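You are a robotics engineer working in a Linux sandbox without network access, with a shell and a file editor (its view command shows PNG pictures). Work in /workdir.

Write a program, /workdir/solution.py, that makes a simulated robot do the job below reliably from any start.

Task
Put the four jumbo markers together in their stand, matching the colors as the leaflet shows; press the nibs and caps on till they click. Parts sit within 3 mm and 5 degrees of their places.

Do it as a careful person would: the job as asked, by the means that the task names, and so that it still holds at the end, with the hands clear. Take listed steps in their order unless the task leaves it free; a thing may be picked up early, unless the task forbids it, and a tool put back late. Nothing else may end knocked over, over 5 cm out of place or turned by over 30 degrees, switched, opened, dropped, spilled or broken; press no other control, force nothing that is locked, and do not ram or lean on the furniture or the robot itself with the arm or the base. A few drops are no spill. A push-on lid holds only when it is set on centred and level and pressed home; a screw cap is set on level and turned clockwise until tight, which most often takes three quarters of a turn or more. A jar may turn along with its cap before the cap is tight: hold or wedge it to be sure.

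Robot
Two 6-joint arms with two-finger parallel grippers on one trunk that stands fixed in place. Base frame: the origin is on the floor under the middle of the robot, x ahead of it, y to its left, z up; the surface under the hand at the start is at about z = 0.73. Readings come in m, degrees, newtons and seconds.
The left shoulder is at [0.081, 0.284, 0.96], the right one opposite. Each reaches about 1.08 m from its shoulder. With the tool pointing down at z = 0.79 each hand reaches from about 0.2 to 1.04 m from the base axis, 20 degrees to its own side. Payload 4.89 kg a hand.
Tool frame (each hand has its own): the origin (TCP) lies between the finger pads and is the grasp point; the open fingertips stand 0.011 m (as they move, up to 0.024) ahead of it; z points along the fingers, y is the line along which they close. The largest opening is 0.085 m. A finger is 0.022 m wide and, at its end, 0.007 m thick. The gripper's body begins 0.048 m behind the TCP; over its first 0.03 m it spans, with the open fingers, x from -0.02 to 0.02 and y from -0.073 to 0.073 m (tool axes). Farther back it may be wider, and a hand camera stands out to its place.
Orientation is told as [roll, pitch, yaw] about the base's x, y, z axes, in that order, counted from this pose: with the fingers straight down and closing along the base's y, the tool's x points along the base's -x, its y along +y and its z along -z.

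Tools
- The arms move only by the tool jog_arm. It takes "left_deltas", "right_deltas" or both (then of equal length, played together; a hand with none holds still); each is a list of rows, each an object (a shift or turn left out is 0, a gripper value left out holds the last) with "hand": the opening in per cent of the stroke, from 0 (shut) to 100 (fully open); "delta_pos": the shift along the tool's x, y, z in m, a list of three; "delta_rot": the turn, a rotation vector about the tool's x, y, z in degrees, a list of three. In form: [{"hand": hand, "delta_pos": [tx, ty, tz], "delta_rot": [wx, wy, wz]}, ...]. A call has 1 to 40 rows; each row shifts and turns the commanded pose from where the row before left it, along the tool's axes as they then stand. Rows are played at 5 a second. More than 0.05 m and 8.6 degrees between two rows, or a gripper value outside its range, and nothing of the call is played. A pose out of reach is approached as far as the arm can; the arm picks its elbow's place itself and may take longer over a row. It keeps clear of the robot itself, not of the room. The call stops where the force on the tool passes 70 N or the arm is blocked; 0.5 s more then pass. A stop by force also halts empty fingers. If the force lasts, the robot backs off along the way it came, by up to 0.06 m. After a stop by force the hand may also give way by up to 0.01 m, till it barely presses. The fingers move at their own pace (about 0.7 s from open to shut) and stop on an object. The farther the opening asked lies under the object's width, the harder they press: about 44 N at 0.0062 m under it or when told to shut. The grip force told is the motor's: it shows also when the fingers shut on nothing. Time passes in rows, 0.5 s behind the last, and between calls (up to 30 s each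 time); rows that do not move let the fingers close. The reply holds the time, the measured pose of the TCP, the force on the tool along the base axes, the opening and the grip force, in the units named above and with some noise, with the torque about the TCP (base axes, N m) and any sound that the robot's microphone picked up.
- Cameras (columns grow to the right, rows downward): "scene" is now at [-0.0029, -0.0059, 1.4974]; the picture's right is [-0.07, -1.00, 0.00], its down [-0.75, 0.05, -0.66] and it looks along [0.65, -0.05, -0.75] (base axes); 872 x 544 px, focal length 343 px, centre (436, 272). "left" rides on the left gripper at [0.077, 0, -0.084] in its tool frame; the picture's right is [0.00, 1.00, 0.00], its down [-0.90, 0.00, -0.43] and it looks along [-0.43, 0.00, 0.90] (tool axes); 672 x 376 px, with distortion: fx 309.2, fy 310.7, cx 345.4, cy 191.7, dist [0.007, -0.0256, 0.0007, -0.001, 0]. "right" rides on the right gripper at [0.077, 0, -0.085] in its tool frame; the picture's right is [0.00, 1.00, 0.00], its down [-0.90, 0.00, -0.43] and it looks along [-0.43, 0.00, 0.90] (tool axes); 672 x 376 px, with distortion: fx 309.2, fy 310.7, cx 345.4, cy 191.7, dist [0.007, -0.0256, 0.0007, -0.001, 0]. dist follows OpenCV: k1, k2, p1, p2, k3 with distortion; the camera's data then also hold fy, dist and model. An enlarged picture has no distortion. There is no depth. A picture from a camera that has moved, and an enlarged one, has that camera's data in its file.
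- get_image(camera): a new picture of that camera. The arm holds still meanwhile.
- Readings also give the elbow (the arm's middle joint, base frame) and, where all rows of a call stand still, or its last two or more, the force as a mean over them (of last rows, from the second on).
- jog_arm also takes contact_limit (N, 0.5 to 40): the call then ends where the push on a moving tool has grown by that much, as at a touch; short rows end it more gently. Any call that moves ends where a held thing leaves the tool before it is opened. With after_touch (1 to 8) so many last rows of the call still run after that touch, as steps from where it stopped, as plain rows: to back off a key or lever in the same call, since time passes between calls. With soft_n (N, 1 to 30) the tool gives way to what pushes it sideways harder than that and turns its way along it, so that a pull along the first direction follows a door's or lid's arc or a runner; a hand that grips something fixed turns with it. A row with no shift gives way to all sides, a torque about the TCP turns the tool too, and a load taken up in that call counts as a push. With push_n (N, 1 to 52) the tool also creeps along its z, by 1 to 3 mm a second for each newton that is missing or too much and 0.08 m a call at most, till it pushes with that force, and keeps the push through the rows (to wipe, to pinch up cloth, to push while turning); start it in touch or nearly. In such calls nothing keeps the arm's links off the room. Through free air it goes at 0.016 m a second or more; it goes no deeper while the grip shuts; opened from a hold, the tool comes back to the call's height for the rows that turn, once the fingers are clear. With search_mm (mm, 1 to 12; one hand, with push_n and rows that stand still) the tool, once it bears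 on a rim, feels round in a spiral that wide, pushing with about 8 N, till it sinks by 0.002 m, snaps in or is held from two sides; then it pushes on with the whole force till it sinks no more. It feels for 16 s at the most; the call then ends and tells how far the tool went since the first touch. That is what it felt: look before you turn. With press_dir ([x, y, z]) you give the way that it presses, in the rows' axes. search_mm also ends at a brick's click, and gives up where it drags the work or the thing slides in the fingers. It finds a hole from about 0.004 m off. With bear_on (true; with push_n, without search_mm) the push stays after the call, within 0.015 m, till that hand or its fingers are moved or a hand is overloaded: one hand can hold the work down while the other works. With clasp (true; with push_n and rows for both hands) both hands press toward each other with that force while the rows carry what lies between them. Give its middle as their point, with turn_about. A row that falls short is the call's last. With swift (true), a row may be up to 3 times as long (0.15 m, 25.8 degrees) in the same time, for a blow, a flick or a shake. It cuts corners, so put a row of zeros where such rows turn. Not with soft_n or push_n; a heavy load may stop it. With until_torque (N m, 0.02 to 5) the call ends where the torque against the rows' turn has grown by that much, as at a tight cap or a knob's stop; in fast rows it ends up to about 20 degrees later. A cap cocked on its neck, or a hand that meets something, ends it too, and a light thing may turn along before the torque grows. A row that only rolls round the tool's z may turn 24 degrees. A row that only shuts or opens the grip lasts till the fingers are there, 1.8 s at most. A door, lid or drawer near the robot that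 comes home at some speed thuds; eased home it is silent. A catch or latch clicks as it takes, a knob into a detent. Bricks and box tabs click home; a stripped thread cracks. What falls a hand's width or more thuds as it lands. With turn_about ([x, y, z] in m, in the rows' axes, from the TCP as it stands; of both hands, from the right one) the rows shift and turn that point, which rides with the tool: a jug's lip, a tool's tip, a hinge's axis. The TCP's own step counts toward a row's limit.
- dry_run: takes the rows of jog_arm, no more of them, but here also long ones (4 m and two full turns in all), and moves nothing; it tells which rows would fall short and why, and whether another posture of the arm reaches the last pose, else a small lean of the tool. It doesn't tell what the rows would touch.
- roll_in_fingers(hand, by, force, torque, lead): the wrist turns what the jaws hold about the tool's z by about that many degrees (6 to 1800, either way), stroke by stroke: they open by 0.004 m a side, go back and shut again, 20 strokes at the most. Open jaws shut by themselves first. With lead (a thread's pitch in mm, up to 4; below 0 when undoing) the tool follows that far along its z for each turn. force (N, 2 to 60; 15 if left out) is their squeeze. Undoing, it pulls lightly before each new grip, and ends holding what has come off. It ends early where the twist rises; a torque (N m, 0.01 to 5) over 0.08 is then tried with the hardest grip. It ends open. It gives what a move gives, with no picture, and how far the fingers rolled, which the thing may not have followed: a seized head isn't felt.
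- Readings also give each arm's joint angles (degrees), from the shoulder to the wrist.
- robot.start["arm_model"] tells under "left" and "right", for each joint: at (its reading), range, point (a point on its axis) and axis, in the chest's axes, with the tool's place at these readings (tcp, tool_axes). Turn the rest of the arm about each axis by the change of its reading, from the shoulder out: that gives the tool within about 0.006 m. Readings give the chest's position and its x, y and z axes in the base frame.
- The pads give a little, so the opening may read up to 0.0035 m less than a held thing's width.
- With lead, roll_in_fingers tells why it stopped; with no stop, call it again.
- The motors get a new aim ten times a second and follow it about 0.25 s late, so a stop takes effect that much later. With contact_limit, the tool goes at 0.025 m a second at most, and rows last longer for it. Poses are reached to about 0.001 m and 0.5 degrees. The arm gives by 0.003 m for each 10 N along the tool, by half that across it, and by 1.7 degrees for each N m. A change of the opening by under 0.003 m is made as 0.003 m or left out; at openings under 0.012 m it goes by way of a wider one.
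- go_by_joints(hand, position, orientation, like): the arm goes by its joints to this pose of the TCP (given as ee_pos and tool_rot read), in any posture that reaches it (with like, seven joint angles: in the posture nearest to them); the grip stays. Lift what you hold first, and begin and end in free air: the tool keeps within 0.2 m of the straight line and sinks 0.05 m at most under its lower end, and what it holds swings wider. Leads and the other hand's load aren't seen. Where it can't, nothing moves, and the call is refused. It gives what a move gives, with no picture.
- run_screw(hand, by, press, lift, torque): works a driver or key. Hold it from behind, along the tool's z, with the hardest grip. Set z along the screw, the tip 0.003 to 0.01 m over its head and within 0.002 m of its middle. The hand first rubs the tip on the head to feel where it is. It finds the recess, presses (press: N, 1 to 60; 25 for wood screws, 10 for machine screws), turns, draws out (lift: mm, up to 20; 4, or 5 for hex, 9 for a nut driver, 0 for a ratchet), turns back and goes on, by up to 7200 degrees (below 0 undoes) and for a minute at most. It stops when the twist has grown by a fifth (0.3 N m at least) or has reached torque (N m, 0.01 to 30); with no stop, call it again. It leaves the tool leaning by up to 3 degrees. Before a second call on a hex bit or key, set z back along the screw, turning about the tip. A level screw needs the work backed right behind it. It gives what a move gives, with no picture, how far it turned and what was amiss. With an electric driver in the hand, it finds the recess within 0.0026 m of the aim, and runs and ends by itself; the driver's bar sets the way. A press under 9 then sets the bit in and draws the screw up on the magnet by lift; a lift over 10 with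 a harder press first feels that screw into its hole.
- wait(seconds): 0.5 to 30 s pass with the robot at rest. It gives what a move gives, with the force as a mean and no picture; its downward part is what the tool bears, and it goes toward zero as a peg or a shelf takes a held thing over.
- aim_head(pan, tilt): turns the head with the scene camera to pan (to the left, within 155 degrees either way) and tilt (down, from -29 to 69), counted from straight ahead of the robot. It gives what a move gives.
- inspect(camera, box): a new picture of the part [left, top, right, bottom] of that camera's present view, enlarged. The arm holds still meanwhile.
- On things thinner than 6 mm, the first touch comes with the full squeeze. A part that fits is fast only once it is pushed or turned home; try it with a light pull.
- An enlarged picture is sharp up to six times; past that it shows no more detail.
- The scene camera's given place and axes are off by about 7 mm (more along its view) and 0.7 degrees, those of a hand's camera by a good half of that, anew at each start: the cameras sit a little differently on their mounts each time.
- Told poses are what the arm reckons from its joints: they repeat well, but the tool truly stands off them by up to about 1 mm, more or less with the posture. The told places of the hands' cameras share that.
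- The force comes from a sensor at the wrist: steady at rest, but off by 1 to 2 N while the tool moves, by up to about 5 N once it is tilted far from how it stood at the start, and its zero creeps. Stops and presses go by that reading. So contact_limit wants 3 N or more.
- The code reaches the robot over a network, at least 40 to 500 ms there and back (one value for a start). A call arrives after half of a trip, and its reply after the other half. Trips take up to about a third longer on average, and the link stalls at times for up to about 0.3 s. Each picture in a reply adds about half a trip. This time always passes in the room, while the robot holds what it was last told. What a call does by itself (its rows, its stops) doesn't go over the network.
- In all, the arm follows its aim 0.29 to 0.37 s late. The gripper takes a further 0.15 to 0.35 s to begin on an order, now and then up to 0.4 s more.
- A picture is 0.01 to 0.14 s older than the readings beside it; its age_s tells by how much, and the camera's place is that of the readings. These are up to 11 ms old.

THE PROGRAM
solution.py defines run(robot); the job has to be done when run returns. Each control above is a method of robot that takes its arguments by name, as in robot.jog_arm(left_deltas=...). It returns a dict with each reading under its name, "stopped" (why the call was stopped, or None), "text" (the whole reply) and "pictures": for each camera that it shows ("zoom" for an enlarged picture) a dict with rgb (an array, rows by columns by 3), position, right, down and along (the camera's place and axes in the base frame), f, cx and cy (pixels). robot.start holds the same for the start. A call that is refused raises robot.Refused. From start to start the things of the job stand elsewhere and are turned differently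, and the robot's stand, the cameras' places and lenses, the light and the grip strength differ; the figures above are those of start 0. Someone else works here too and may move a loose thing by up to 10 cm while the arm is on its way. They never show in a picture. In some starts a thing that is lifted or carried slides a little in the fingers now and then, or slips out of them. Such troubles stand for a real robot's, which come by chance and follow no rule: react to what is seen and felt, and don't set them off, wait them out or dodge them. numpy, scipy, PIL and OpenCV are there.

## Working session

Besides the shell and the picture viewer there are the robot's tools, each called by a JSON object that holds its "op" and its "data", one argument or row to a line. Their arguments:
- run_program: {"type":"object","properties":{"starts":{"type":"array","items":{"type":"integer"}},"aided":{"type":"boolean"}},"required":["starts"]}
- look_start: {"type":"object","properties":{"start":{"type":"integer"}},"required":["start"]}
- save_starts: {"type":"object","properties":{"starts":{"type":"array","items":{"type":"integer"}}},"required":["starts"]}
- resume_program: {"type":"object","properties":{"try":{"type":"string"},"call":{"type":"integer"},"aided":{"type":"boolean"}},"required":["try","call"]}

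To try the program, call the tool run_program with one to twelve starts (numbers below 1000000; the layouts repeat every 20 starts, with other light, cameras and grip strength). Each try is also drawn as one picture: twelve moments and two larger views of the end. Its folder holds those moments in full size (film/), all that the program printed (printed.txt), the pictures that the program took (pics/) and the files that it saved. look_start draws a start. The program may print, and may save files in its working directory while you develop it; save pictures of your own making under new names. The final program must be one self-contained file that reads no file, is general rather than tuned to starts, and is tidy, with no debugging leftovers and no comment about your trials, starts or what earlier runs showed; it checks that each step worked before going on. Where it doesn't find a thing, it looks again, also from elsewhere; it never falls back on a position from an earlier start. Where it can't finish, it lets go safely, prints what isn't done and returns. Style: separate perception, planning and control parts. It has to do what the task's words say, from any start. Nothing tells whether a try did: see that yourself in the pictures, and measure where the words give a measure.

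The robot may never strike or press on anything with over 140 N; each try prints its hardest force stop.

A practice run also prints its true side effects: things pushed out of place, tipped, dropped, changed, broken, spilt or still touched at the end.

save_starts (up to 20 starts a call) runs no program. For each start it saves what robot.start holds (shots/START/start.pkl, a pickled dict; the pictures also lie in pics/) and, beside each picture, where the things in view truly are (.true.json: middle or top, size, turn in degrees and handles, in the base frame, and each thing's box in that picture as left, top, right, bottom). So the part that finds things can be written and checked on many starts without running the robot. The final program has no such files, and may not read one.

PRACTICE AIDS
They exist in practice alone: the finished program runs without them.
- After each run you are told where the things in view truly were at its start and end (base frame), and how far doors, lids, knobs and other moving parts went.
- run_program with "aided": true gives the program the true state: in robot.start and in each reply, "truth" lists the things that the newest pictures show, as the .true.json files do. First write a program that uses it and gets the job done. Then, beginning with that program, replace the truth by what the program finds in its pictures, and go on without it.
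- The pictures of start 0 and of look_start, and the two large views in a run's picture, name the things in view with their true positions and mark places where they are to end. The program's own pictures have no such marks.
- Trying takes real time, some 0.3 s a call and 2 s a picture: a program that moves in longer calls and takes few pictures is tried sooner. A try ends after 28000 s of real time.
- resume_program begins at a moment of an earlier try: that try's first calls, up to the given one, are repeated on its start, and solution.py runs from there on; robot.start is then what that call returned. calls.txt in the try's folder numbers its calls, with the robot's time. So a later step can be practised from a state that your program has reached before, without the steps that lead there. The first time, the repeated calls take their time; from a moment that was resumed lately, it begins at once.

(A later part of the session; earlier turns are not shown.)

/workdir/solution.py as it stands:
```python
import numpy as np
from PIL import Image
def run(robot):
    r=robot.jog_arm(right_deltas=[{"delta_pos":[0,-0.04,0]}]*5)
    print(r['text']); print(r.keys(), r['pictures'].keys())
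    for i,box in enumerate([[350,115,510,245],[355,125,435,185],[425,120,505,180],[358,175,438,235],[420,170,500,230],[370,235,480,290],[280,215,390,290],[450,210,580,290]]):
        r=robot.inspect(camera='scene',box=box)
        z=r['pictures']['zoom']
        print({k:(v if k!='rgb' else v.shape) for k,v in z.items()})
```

{"op": "run_program", "data": {
  "starts": [0],
  "aided": true
}}

```text
start 0: the program ran to its end; ended at 3 s after 9 calls; force stops 0; side effects: none; picture: runs/003_start0/film.png
truly, at the start (base frame, m): pink jumbo barrel middle [0.735, 0.278, 0.789], turned -90.0 degrees; pink ink core middle [0.735, -0.324, 0.791], turned -90.0 degrees; yellow jumbo barrel middle [0.735, 0.166, 0.789], turned -90.0 degrees; yellow ink core middle [0.735, -0.156, 0.791], turned -90.0 degrees; green jumbo barrel middle [0.735, 0.334, 0.789], turned -90.0 degrees; green ink core middle [0.735, -0.268, 0.791], turned -90.0 degrees; blue jumbo barrel middle [0.735, 0.222, 0.789], turned -90.0 degrees; blue ink core middle [0.735, -0.212, 0.791], turned -90.0 degrees; pink jumbo nib middle [0.64, 0.354, 0.757], turned 17.0 degrees; pink jumbo cap middle [0.661, -0.18, 0.757], turned 69.0 degrees; yellow jumbo nib middle [0.51, 0.251, 0.757], turned 63.0 degrees; yellow jumbo cap middle [0.684, -0.268, 0.757], turned 82.0 degrees; green jumbo nib middle [0.858, 0.325, 0.74], turned -158.0 degrees; green jumbo cap middle [0.677, -0.423, 0.74], turned 51.0 degrees; blue jumbo nib middle [0.685, 0.399, 0.74], turned 63.0 degrees; blue jumbo cap middle [0.697, -0.233, 0.757], turned 78.0 degrees
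truly, at the end (base frame, m): pink jumbo barrel middle [0.735, 0.278, 0.789], turned -90.0 degrees; pink ink core middle [0.735, -0.324, 0.791], turned -90.0 degrees; yellow jumbo barrel middle [0.735, 0.166, 0.789], turned -90.0 degrees; yellow ink core middle [0.735, -0.156, 0.791], turned -90.0 degrees; green jumbo barrel middle [0.735, 0.334, 0.789], turned -90.0 degrees; green ink core middle [0.735, -0.268, 0.791], turned -90.0 degrees; blue jumbo barrel middle [0.735, 0.222, 0.789], turned -90.0 degrees; blue ink core middle [0.735, -0.212, 0.791], turned -90.0 degrees; pink jumbo nib middle [0.64, 0.354, 0.757], turned 17.0 degrees; pink jumbo cap middle [0.661, -0.18, 0.757], turned 69.0 degrees; yellow jumbo nib middle [0.51, 0.251, 0.757], turned 63.0 degrees; yellow jumbo cap middle [0.684, -0.268, 0.757], turned 82.0 degrees; green jumbo nib middle [0.858, 0.325, 0.74], turned -158.0 degrees; green jumbo cap middle [0.677, -0.423, 0.74], turned 51.0 degrees; blue jumbo nib middle [0.685, 0.399, 0.74], turned 63.0 degrees; blue jumbo cap middle [0.697, -0.233, 0.757], turned 78.0 degrees
', 'left_tool_rot', 'left_ft_force', 'left_torque', 'left_width', 'left_grasp_force', 'left_joint angles', 'left_elbow', 'right_ee_pos', 'right_tool_rot', 'right_ft_force', 'right_torque', 'right_width', 'right_grasp_force', 'right_joint angles', 'right_elbow', "right joints allow a turn about the tool's z of", 'chest position', 'chest axes', 'head pan, tilt', 'truth', 'pictures']) dict_keys([])
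{'position': array([-0.0029, -0.0062,  1.4974]), 'right': array([-7.100e-02, -9.975e-01, -1.000e-04]), 'down': array([-0.7525,  0.0537, -0.6564]), 'along': array([ 0.6547, -0.0465, -0.7544]), 'f': 1435.5, 'cx': 461.1, 'cy': 657.0, 'age_s': 0.019, 'rgb': (544, 872, 3)}
{'position': array([-0.0029, -0.0058,  1.4974]), 'right': array([-7.090e-02, -9.975e-01,  1.000e-04]), 'down': array([-0.7525,  0.0534, -0.6564]), 'along': array([ 0.6547, -0.0466, -0.7544]), 'f': 3110.3, 'cx': 807.7, 'cy': 1332.8, 'age_s': 0.022, 'rgb': (544, 872, 3)}
{'position': array([-0.0029, -0.006 ,  1.4974]), 'right': array([-0.0709, -0.9975,  0.    ]), 'down': array([-0.7525,  0.0535, -0.6564]), 'along': array([ 0.6547, -0.0465, -0.7544]), 'f': 3110.3, 'cx': 173.1, 'cy': 1378.1, 'age_s': 0.044, 'rgb': (544, 872, 3)}
{'position': array([-0.0029, -0.0059,  1.4974]), 'right': array([-0.0709, -0.9975,  0.    ]), 'down': array([-0.7525,  0.0535, -0.6564]), 'along': array([ 0.6547, -0.0465, -0.7544]), 'f': 3110.3, 'cx': 780.5, 'cy': 879.5, 'age_s': 0.047, 'rgb': (544, 872, 3)}
{'position': array([-0.0029, -0.0059,  1.4974]), 'right': array([-0.0709, -0.9975,  0.    ]), 'down': array([-0.7525,  0.0535, -0.6564]), 'along': array([ 0.6547, -0.0465, -0.7544]), 'f': 3110.3, 'cx': 218.4, 'cy': 924.8, 'age_s': 0.026, 'rgb': (544, 872, 3)}
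{'position': array([-0.0029, -0.006 ,  1.4974]), 'right': array([-0.0709, -0.9975,  0.    ]), 'down': array([-0.7525,  0.0535, -0.6564]), 'along': array([ 0.6547, -0.0465, -0.7544]), 'f': 2719.5, 'cx': 523.2, 'cy': 347.3, 'age_s': 0.018, 'rgb': (544, 872, 3)}
{'position': array([-0.0029, -0.0059,  1.4974]), 'right': array([-0.0709, -0.9975,  0.    ]), 'down': array([-0.7525,  0.0535, -0.6564]), 'along': array([ 0.6547, -0.0465, -0.7544]), 'f': 2488.3, 'cx': 1168.6, 'cy': 413.4, 'age_s': 0.021, 'rgb': (544, 872, 3)}
{'position': array([-0.0029, -0.006 ,  1.4974]), 'right': array([-0.0709, -0.9975,  0.    ]), 'down': array([-0.7525,  0.0535, -0.6564]), 'along': array([ 0.6547, -0.0465, -0.7544]), 'f': 2301.1, 'cx': -93.9, 'cy': 419.6, 'age_s': 0.033, 'rgb': (544, 872, 3)}
```

```bash
cd /workdir; ls runs/003_start0 runs/003_start0/pics; head -c 2500 runs/003_start0/printed.txt; cat runs/003_start0/calls.txt
```

```text
runs/003_start0:
calls.txt
film
film.png
pics
printed.txt
solution.py

runs/003_start0/pics:
000_left.json
000_left.png
000_right.json
000_right.png
000_scene.json
000_scene.png
002_zoom.json
002_zoom.png
003_zoom.json
003_zoom.png
004_zoom.json
004_zoom.png
005_zoom.json
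005_zoom.png
006_zoom.json
006_zoom.png
007_zoom.json
007_zoom.png
008_zoom.json
008_zoom.png
009_zoom.json
009_zoom.png
t: 1.7
left_ee_pos: [0.6613, 0.3759, 0.9987]
left_tool_rot: [0.0, 0.0, 0.0]
left_ft_force: [0.2, 0.0, 0.0]
left_torque: [0.0, 0.02, 0.0]
left_width: 0.0852
left_grasp_force: 0.1
left_joint angles: [-8.7, 16.0, 0.0, 93.0, 109.1, 90.0, -8.7]
left_elbow: [0.177, 0.4311, 1.369]
right_ee_pos: [0.6581, -0.4156, 1.0718]
right_tool_rot: [0.1, 0.0, 0.1]
right_ft_force: [-0.1, -0.3, 0.2]
right_torque: [0.06, 0.0, -0.04]
right_width: 0.0852
right_grasp_force: 0.0
right_joint angles: [-12.6, 13.0, 0.0, 85.8, 98.8, 89.9, -12.6]
right_elbow: [0.1551, -0.434, 1.374]
right joints allow a turn about the tool's z of: [180.0, -160.0]
chest position: [-0.0, 0.0001, 0.96]
chest axes: [[1.0, -0.0001, 0.0], [0.0001, 1.0, -0.0001], [0.0, 0.0001, 1.0]]
head pan, tilt: [-4.1, 49.0]
dict_keys(['stopped', 'text', 't', 'left_ee_pos', 'left_tool_rot', 'left_ft_force', 'left_torque', 'left_width', 'left_grasp_force', 'left_joint angles', 'left_elbow', 'right_ee_pos', 'right_tool_rot', 'right_ft_force', 'right_torque', 'right_width', 'right_grasp_force', 'right_joint angles', 'right_elbow', "right joints allow a turn about the tool's z of", 'chest position', 'chest axes', 'head pan, tilt', 'truth', 'pictures']) dict_keys([])
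{'position': array([-0.0029, -0.0062,  1.4974]), 'right': array([-7.100e-02, -9.975e-01, -1.000e-04]), 'down': array([-0.7525,  0.0537, -0.6564]), 'along': array([ 0.6547, -0.0465, -0.7544]), 'f': 1435.5, 'cx': 461.1, 'cy': 657.0, 'age_s': 0.019, 'rgb': (544, 872, 3)}
{'position': array([-0.0029, -0.0058,  1.4974]), 'right': array([-7.090e-02, -9.975e-01,  1.000e-04]), 'down': array([-0.7525,  0.0534, -0.6564]), 'along': array([ 0.6547, -0.0466, -0.7544]), 'f': 3110.3, 'cx': 807.7, 'cy': 1332.8, 'age_s': 0.022, 'rgb': (544, 872, 3)}
{'position': array([-0.0029, -0.006 ,  1.4974]), 'right': array([-0.0709, -0.9975,  0.    ]), 'down': array([-0.7525,  0.0535, -0.6564]), 'along': array([ 0.6547, -0.0465, -0.7544]), 'f': 3110.3, 'cx': 173.1, 'cy': 1378.1, 'age_s': 0.044, 'rgb': (544, 872, 3)}
{'position': array([-0.0029, -0.0059,  1.4974]), 'right': array([-0.0709, -0.9975,  0.    ]), 'down': array([-0.7525,  0.0535, -0.6564]), 'along': array([ 0.6547, -0.0465, -0.7544]), 'f': 3110.3, 'cx': 780.5, 'cy': 879.5, 'age_s': 0.047, 'rgb': (544, 872, 3)}
{'position': array([-0.0029, -0.0059,  1.4974]), 'right': array([-0.0709, -0.9975,  0.    ]), 'down': array([-0.7525,  0.0535, -0.6564]), 'along': array([ 0.6547, -0.0465, -0.7544]), 'f': 3110.3, 'cx': 218.4, 'cy': 924.8, 'age_1 1.7 s jog_arm
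2 1.8 s inspect
3 2.0 s inspect
4 2.1 s inspect
5 2.3 s inspect
6 2.5 s inspect
7 2.7 s inspect
8 2.8 s inspect
9 3.0 s inspect
```

View /workdir/runs/003_start0/pics/002_zoom.png

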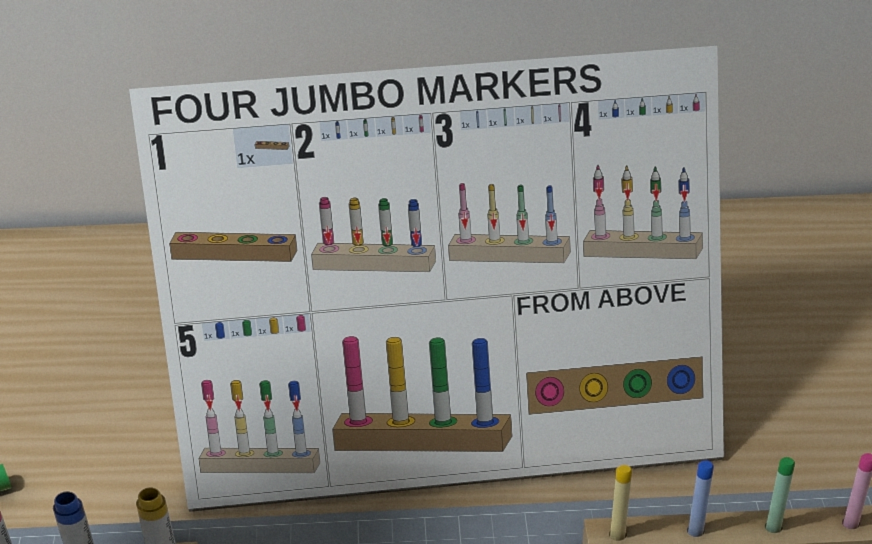

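View /workdir/runs/003_start0/pics/003_zoom.png

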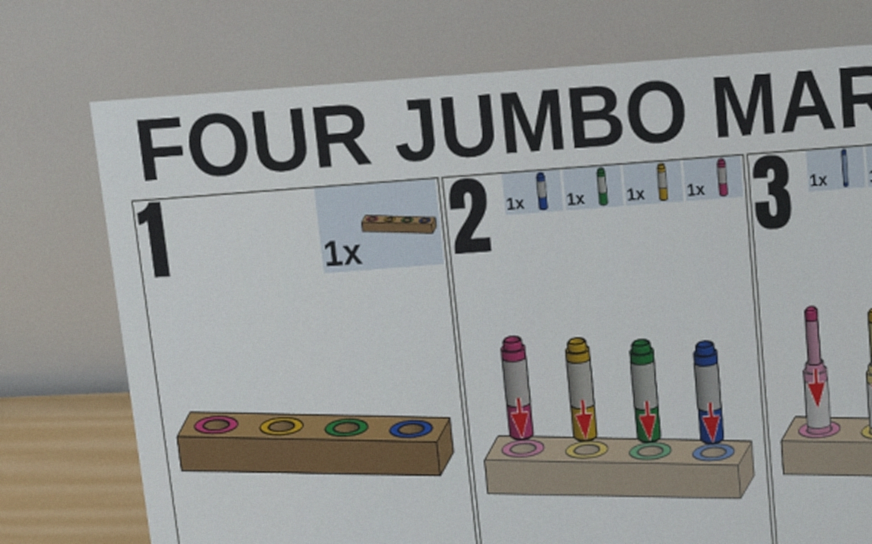

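View /workdir/runs/003_start0/pics/004_zoom.png

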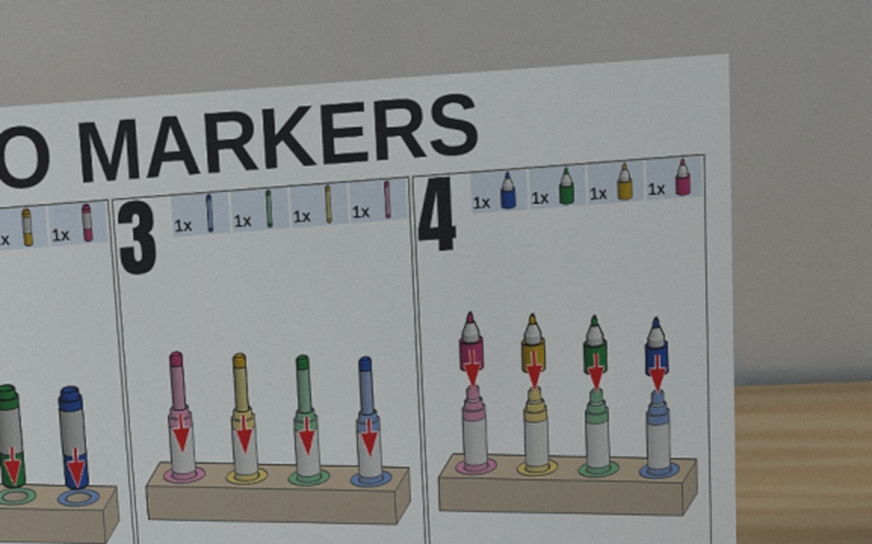

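View /workdir/runs/003_start0/pics/007_zoom.png

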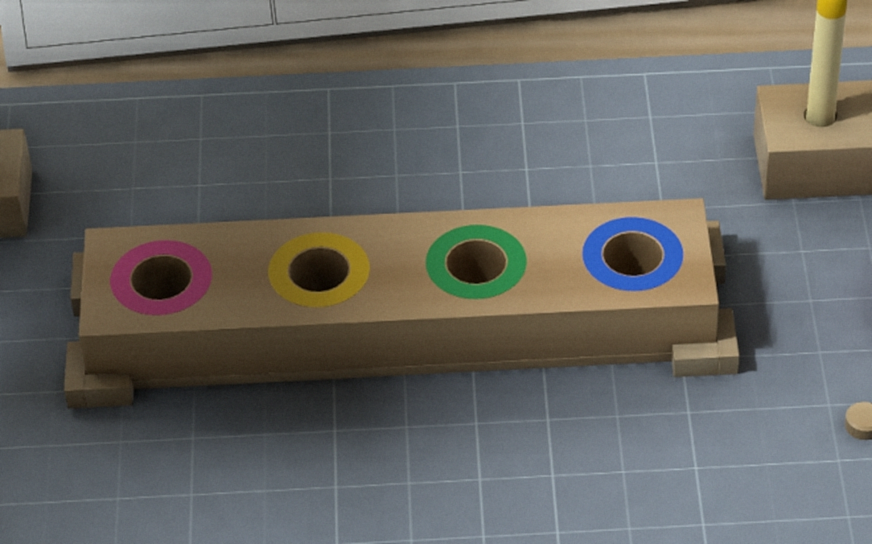

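View /workdir/runs/003_start0/pics/008_zoom.png

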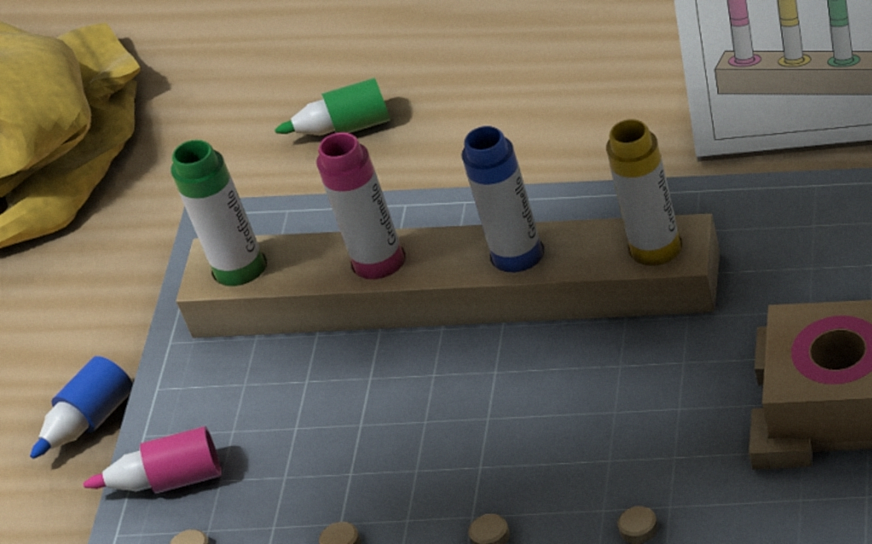

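View /workdir/runs/003_start0/pics/009_zoom.png

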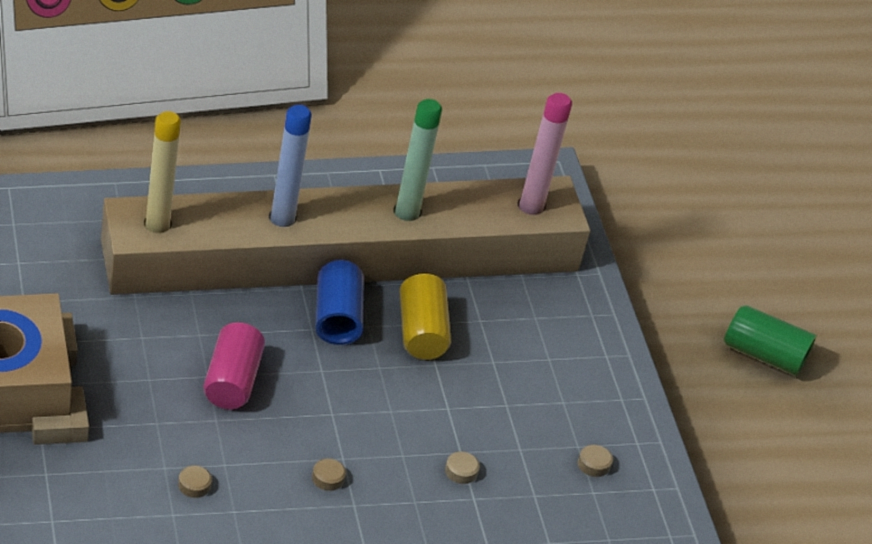

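View /workdir/dev/sheet0.png

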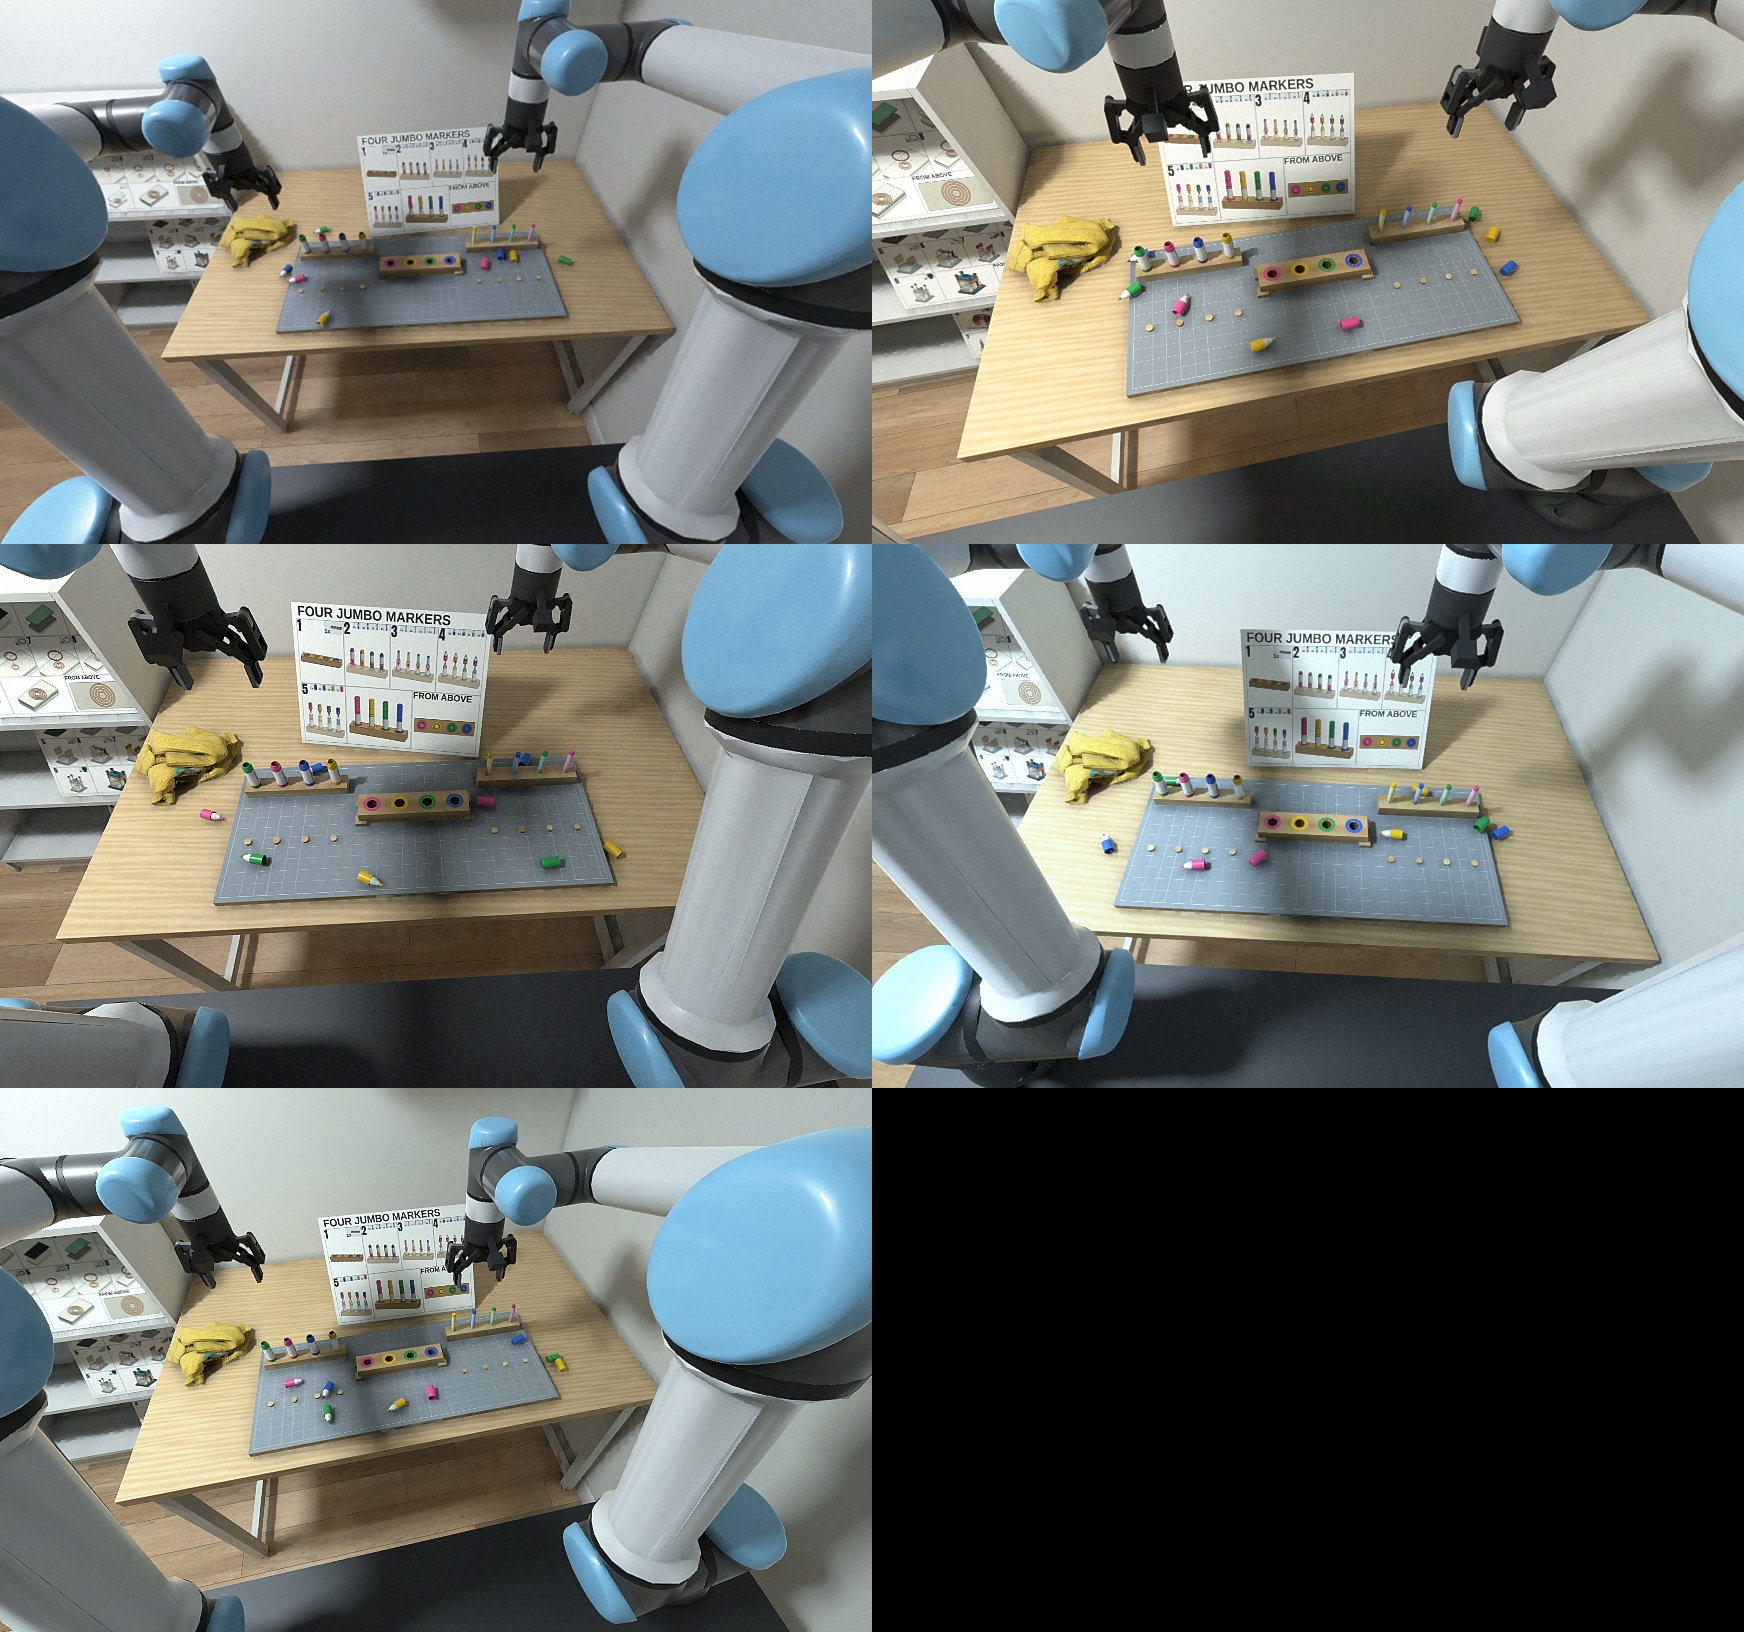

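View /workdir/dev/sheet2.png

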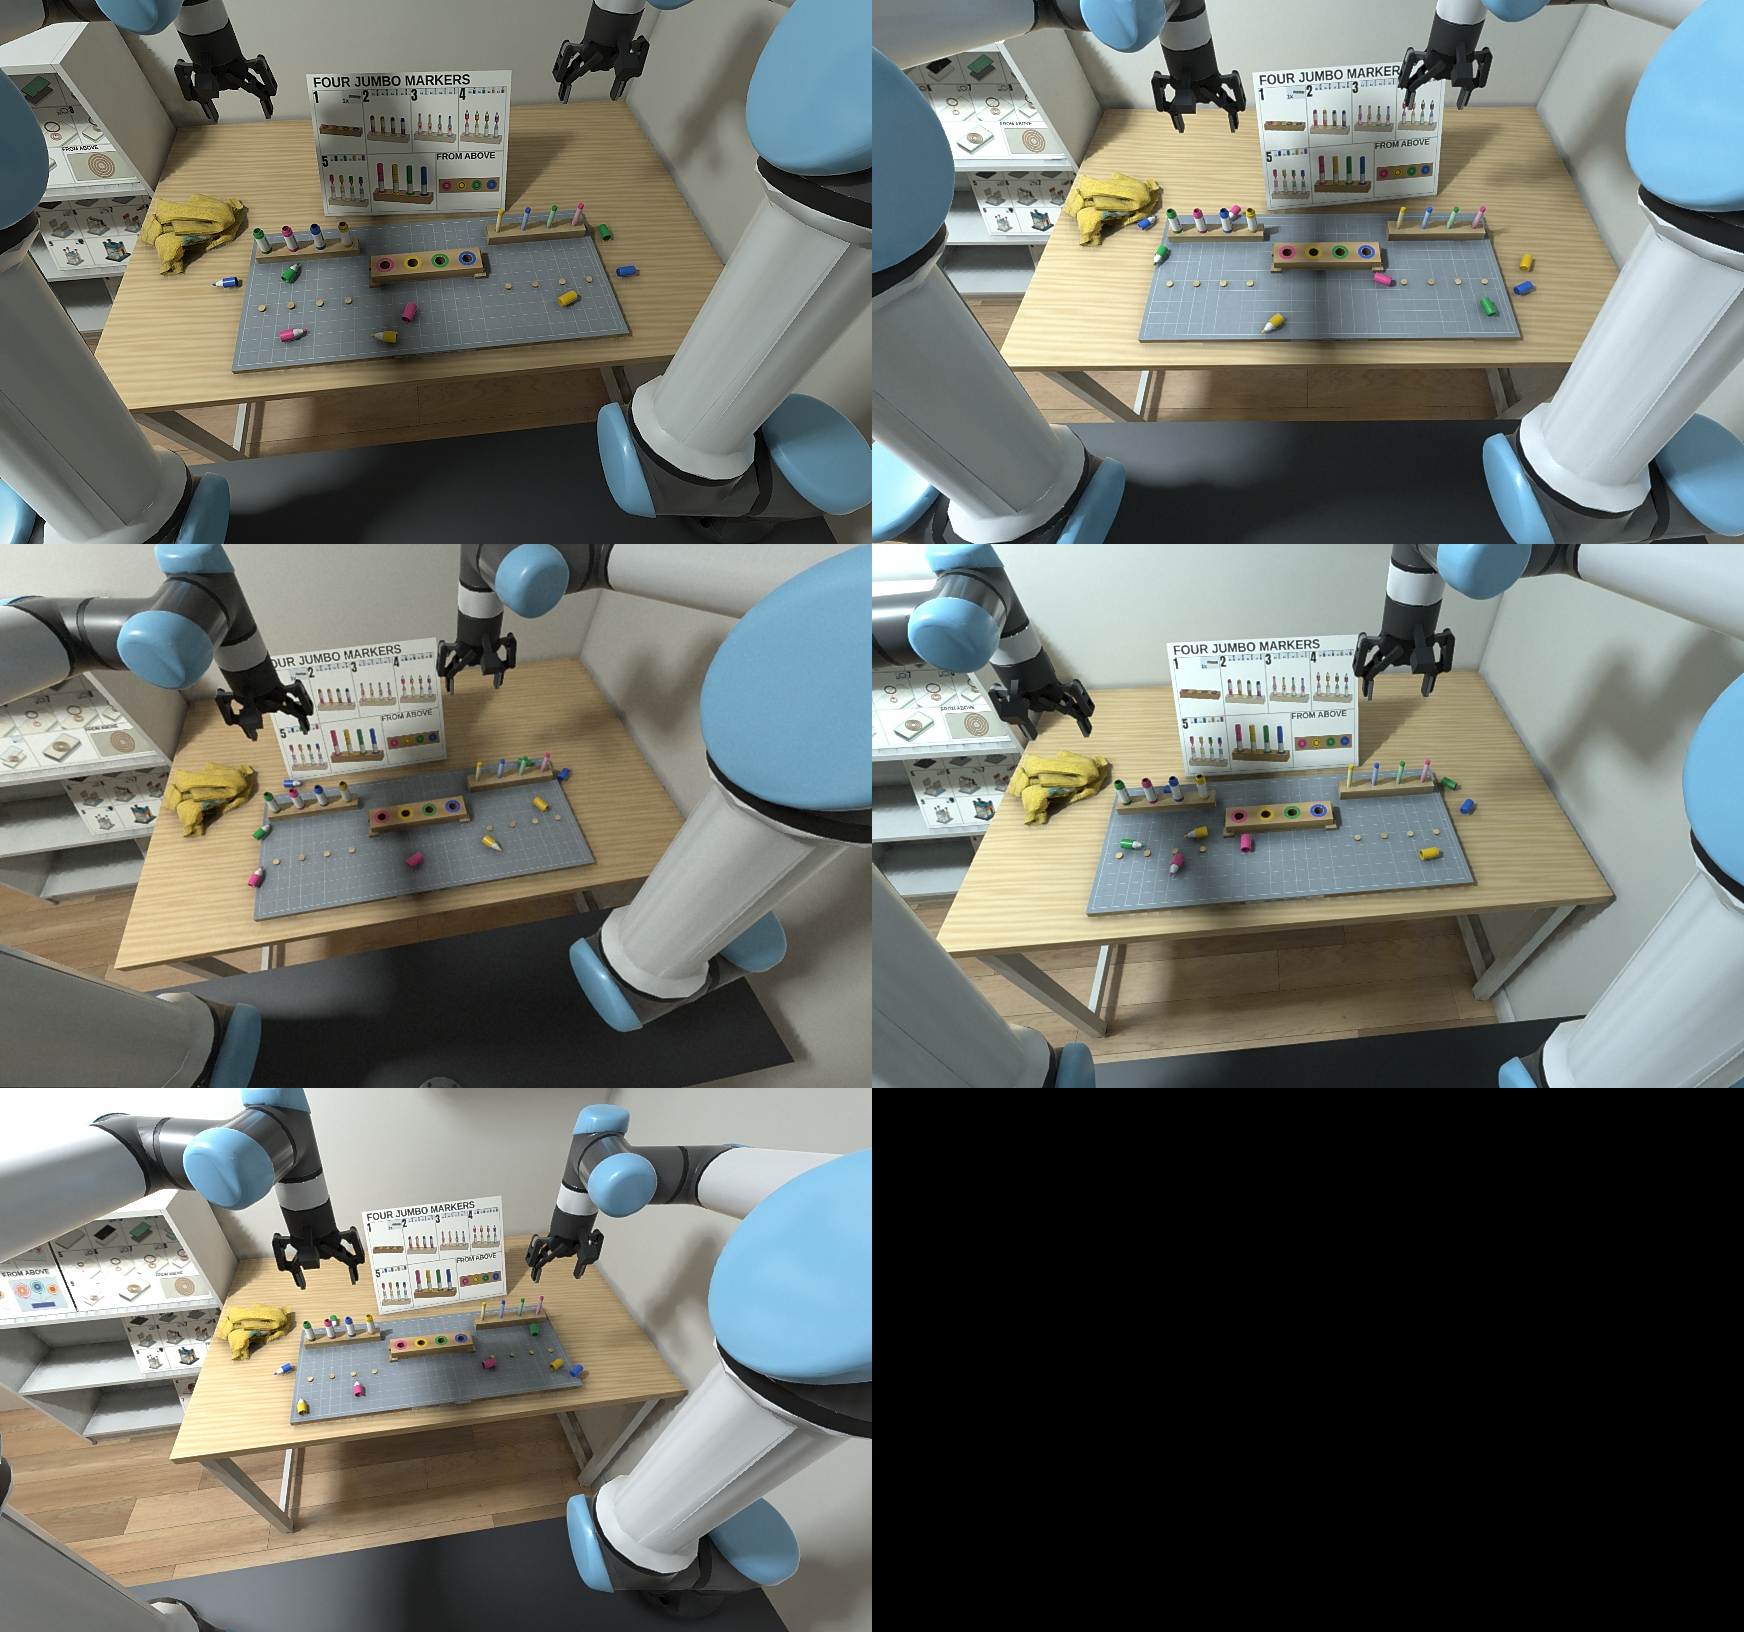

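View /workdir/runs/003_start0/film.png

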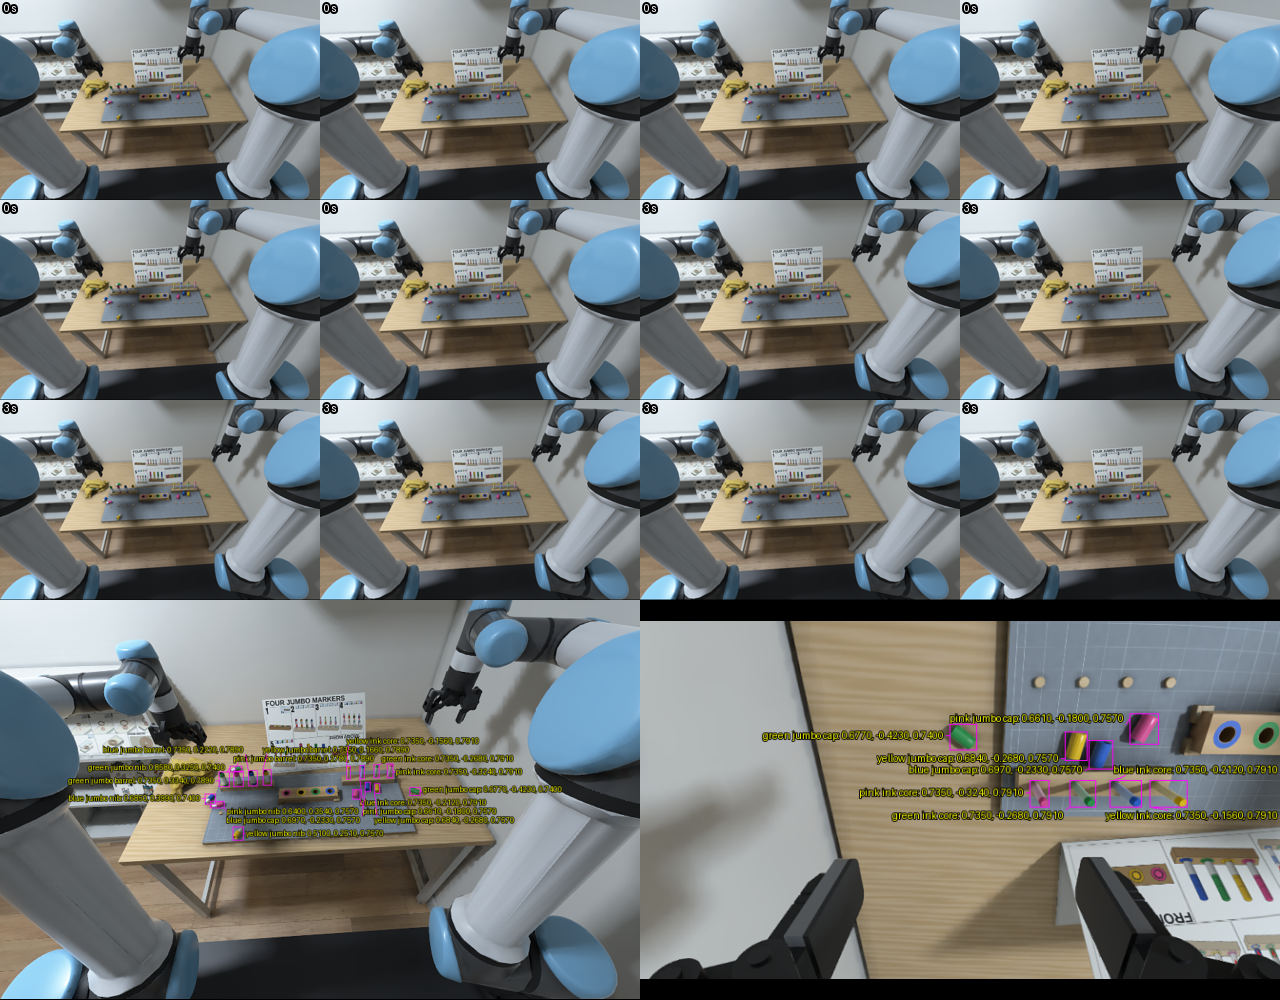

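```bash
cd /workdir; cat > dev/base.py <<'E'
import numpy as np, json, time
from scipy.spatial.transform import Rotation as Rot
R0=np.diag([-1.,1,-1])
def rpy(r,p,y): return Rot.from_euler('xyz',[r,p,y],degrees=True).as_matrix()@R0
def Rz(a): return Rot.from_euler('z',a,degrees=True).as_matrix()
def Ry(a): return Rot.from_euler('y',a,degrees=True).as_matrix()
def Rx(a): return Rot.from_euler('x',a,degrees=True).as_matrix()
def tool(yaw,tilt=0):
    # tilt>0: camera goes down, fingers point away from the camera side
    return Rz(yaw)@Ry(-tilt)@R0
class Bot:
    def __init__(s,robot):
        s.r=robot; s.last=robot.start
    def call(s,name,**k):
        r=getattr(s.r,name)(**k)
        if 'left_ee_pos' in r: s.last=r
        return r
    def pose(s,h):
        return np.array(s.last[h+'_ee_pos']), rpy(*s.last[h+'_tool_rot'])
    def rows(s,h,p,R=None,step=0.04,ang=8,hand=None):
        p0,Ra=s.pose(h); p=np.array(p,float)
        if R is None: R=Ra
        w=Rot.from_matrix(Ra.T@R).as_rotvec()
        n=int(max(1,np.ceil(np.linalg.norm(p-p0)/step),np.ceil(np.degrees(np.linalg.norm(w))/ang)))
        out=[]
        for i in range(n):
            Ri=Ra@Rot.from_rotvec(w*i/n).as_matrix()
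            row={'delta_pos':(Ri.T@(p-p0)/n).tolist(),'delta_rot':np.degrees(w/n).tolist()}
            if hand is not None: row['hand']=hand
            out.append(row)
        return out
    def move(s,h,p,R=None,step=0.04,ang=8,hand=None,fine=0,**k):
        rows=s.rows(h,p,R,step,ang,hand)
        for i in range(0,len(rows),40):
            r=s.call('jog_arm',**{h+'_deltas':rows[i:i+40]},**k)
            if r['stopped']: break
        for _ in range(fine):
            r=s.call('jog_arm',**{h+'_deltas':s.rows(h,p,R)+[{}]})
        return r
    def grip(s,h,pc,n=1):
        return s.call('jog_arm',**{h+'_deltas':[{'hand':pc}]*n})
    def show(s,h,tag=''):
        r=s.last
        extra=[l for l in r['text'].split('\n') if not l.startswith(('left','right','chest','head','t:','truth'))]
        print(tag,'t',r['t'],r[h+'_ee_pos'],r[h+'_tool_rot'],'F',r[h+'_ft_force'],'T',r[h+'_torque'],'w',r[h+'_width'],'g',r[h+'_grasp_force'],'stop',r['stopped'],extra)
    def zoom(s,cam,pt,size,full):
        # full: a whole picture of that camera, for its lens
        if cam=='scene': c=full; pos,ax=c['position'],np.array([c['right'],c['down'],c['along']])
        else:
            p,R=s.pose(cam); pos=p+R@[0.077,0,-0.0845]; ax=(R@np.array([[0,1,0],[-0.9023,0,-0.431],[-0.431,0,0.9023]]).T).T
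        v=ax@(np.array(pt)-pos); u=full['cx']+full['f']*v[0]/v[2]; w=full['cy']+full['f']*v[1]/v[2]
        H,W=full['rgb'].shape[:2]
        hw=min(W/2,max(W/12,full['f']*size/2/v[2])); hh=hw*H/W
        u=np.clip(u,hw,W-hw); w=np.clip(w,hh,H-hh)
        return s.call('inspect',camera=cam,box=[int(u-hw),int(w-hh),int(u+hw),int(w+hh)])['pictures']['zoom']
def truth(r,name):
    t=r['truth']; t=t['things'] if isinstance(t,dict) else t
    for x in t:
        if x['name']==name: return x
E
cat > dev/e1.py <<'E'
def run(robot):
    b=Bot(robot); P=robot.start['pictures']
    print(type(robot.start['truth']), str(robot.start['truth'])[:500])
    yb=truth(robot.start,'yellow jumbo barrel')['centre']
    S=np.array([yb[0]-0.06,yb[1]-0.161,0.785])
    b.zoom('scene',S,0.3,P['scene'])
    b.move('right',[0.5,-0.4,1.0])
    for yaw,tilt,dx,dz in [(0,0,0,0.12),(0,0,0,0.22),(-70,0,0,0.14),(70,0,0,0.14),(-140,0,0,0.16),(0,-25,0,0.12),(0,25,-0.03,0.1)]:
        R=tool(yaw,tilt)
        # look at S along the optical axis
        al=R@np.array([-0.431,0,0.9023]); cam=S-al*(dz+0.1)
        p=cam-R@[0.077,0,-0.0845]
        if abs(yaw)>100 or tilt==-25: b.move('left',p,tool(0,0))
        b.move('left',p,R,fine=1); b.show('left',f'{yaw} {tilt} {p}'); print(b.last['left_joint angles'])
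        b.call('get_image',camera='left')
        b.zoom('left',S,0.28,P['left'])
    # the hand, seen by the head
    b.move('left',[0.45,0.0,1.05],tool(-90,0)); b.zoom('scene',[0.45,0,1.12],0.45,P['scene'])
    b.move('left',[0.45,0.0,1.05],tool(0,0)); b.zoom('scene',[0.45,0,1.12],0.45,P['scene'])
    b.move('left',[0.5,0.1,1.0],tool(-90,80)); b.zoom('scene',[0.5,0.18,1.0],0.45,P['scene']); b.show('left'); print(b.last['left_joint angles'])
E
cat dev/base.py dev/e1.py > solution.py
```

```text
(no output)
```

{"op": "run_program", "data": {
  "starts": [2],
  "aided": true
}}

```text
start 2: the program ran to its end; ended at 50 s after 38 calls; force stops 0; side effects: none; picture: runs/004_start2/film.png
truly, at the start (base frame, m): pink jumbo barrel middle [0.585, 0.278, 0.789], turned -90.0 degrees; pink ink core middle [0.585, -0.324, 0.791], turned -90.0 degrees; yellow jumbo barrel middle [0.585, 0.166, 0.789], turned -90.0 degrees; yellow ink core middle [0.585, -0.156, 0.791], turned -90.0 degrees; green jumbo barrel middle [0.585, 0.334, 0.789], turned -90.0 degrees; green ink core middle [0.585, -0.268, 0.791], turned -90.0 degrees; blue jumbo barrel middle [0.585, 0.222, 0.789], turned -90.0 degrees; blue ink core middle [0.585, -0.212, 0.791], turned -90.0 degrees; pink jumbo nib middle [0.529, 0.423, 0.74], turned -109.0 degrees; pink jumbo cap middle [0.524, -0.146, 0.757], turned 76.0 degrees; yellow jumbo nib middle [0.355, 0.088, 0.757], turned -119.0 degrees; yellow jumbo cap middle [0.405, -0.386, 0.74], turned 34.0 degrees; green jumbo nib middle [0.414, 0.316, 0.757], turned 77.0 degrees; green jumbo cap middle [0.374, -0.25, 0.757], turned 95.0 degrees; blue jumbo nib middle [0.629, 0.226, 0.757], turned 115.0 degrees; blue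 jumbo cap middle [0.633, -0.248, 0.757], turned -31.0 degrees
truly, at the end (base frame, m): pink jumbo barrel middle [0.585, 0.278, 0.789], turned -90.0 degrees; pink ink core middle [0.585, -0.324, 0.791], turned -90.0 degrees; yellow jumbo barrel middle [0.585, 0.166, 0.789], turned -90.0 degrees; yellow ink core middle [0.585, -0.156, 0.791], turned -90.0 degrees; green jumbo barrel middle [0.585, 0.334, 0.789], turned -90.0 degrees; green ink core middle [0.585, -0.268, 0.791], turned -90.0 degrees; blue jumbo barrel middle [0.585, 0.222, 0.789], turned -90.0 degrees; blue ink core middle [0.585, -0.212, 0.791], turned -90.0 degrees; pink jumbo nib middle [0.529, 0.423, 0.74], turned -109.0 degrees; pink jumbo cap middle [0.524, -0.146, 0.757], turned 76.0 degrees; yellow jumbo nib middle [0.355, 0.088, 0.757], turned -119.0 degrees; yellow jumbo cap middle [0.405, -0.386, 0.74], turned 34.0 degrees; green jumbo nib middle [0.414, 0.316, 0.757], turned 77.0 degrees; green jumbo cap middle [0.374, -0.25, 0.757], turned 95.0 degrees; blue jumbo nib middle [0.629, 0.226, 0.757], turned 115.0 degrees; blue jumbo cap middle [0.633, -0.248, 0.757], turned -31.0 degrees
<class 'list'> [{'name': 'pink jumbo barrel', 'centre': [0.585, 0.278, 0.789], 'size': [0.02, 0.02, 0.085], 'yaw': -90.0, 'tilt': 0, 'foot_top_z': [0.747, 0.832]}, {'name': 'pink ink core', 'centre': [0.585, -0.324, 0.791], 'size': [0.011, 0.011, 0.088], 'yaw': -90.0, 'tilt': 0, 'foot_top_z': [0.747, 0.835]}, {'name': 'yellow jumbo barrel', 'centre': [0.585, 0.166, 0.789], 'size': [0.02, 0.02, 0.085], 'yaw': -90.0, 'tilt': 0, 'foot_top_z': [0.747, 0.832]}, {'name': 'yellow ink core', 'centre': [0.585, -0.156, 
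0 0 [0.50718  0.005    0.899006] t 6.0 [0.5075, 0.0056, 0.899] [0.0, 0.0, -0.1] F [-0.3, -0.2, 0.2] T [0.03, -0.03, 0.02] w 0.0853 g 0.0 stop None []
[30.1, 22.8, 0.0, 99.8, 122.6, 90.0, 30.0]
0 0 [0.46408  0.005    0.989236] t 8.9 [0.4647, 0.0045, 0.9884] [0.0, -0.1, 0.4] F [-0.3, 0.2, 0.1] T [-0.03, -0.04, 0.0] w 0.0853 g 0.0 stop None []
[32.4, 13.5, 0.0, 97.9, 111.5, 90.0, 32.8]
-70 0 [0.51595699 0.02984547 0.917052  ] t 12.9 [0.5161, 0.0298, 0.9179] [-0.2, 0.0, -70.0] F [0.2, -0.1, 0.2] T [0.02, 0.03, 0.02] w 0.0853 g 0.0 stop None []
[27.6, 20.3, 0.0, 100.1, 120.3, 89.9, -42.4]
70 0 [ 0.51595699 -0.01984547  0.917052  ] t 18.8 [0.5168, -0.0193, 0.9175] [-0.1, -0.3, 70.0] F [-0.6, 0.2, -0.2] T [-0.05, -0.08, 0.02] w 0.0853 g 0.1 stop None []
[31.8, 24.4, 0.0, 94.3, 118.7, 90.3, 101.8]
-140 0 [0.55185752 0.02753613 0.935098  ] t 27.2 [0.5524, 0.0268, 0.9354] [0.2, -0.3, -139.8] F [-0.8, 0.2, -0.1] T [-0.04, -0.11, 0.01] w 0.0853 g 0.0 stop None []
[26.2, 22.7, 0.0, 93.7, 116.5, 89.7, -113.6]
0 -25 [0.55703061 0.005      0.89585558] t 34.6 [0.5574, 0.005, 0.8954] [0.0, 25.1, -0.4] F [0.1, -0.9, 0.2] T [0.14, 0.02, 0.04] w 0.0853 g 0.0 stop None []
[24.1, 37.7, 0.0, 73.5, 88.1, 80.2, 21.7]
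0 25 [0.47610752 0.005      0.86808121] t 38.2 [0.4764, 0.0044, 0.8681] [0.0, -24.8, 0.1] F [-0.9, 1.5, 0.1] T [-0.2, -0.17, -0.17] w 0.0853 g 0.2 stop None []
[38.0, 21.9, 0.0, 118.2, 160.1, 105.0, 35.4]
 t 49.4 [0.4996, 0.1003, 1.0012] [0.8, -79.9, -90.8] F [-3.1, 1.1, 1.7] T [0.31, -0.23, 0.56] w 0.0853 g 0.1 stop None []
[-6.9, 9.4, 0.0, 126.2, 101.5, 12.2, -124.8]
```

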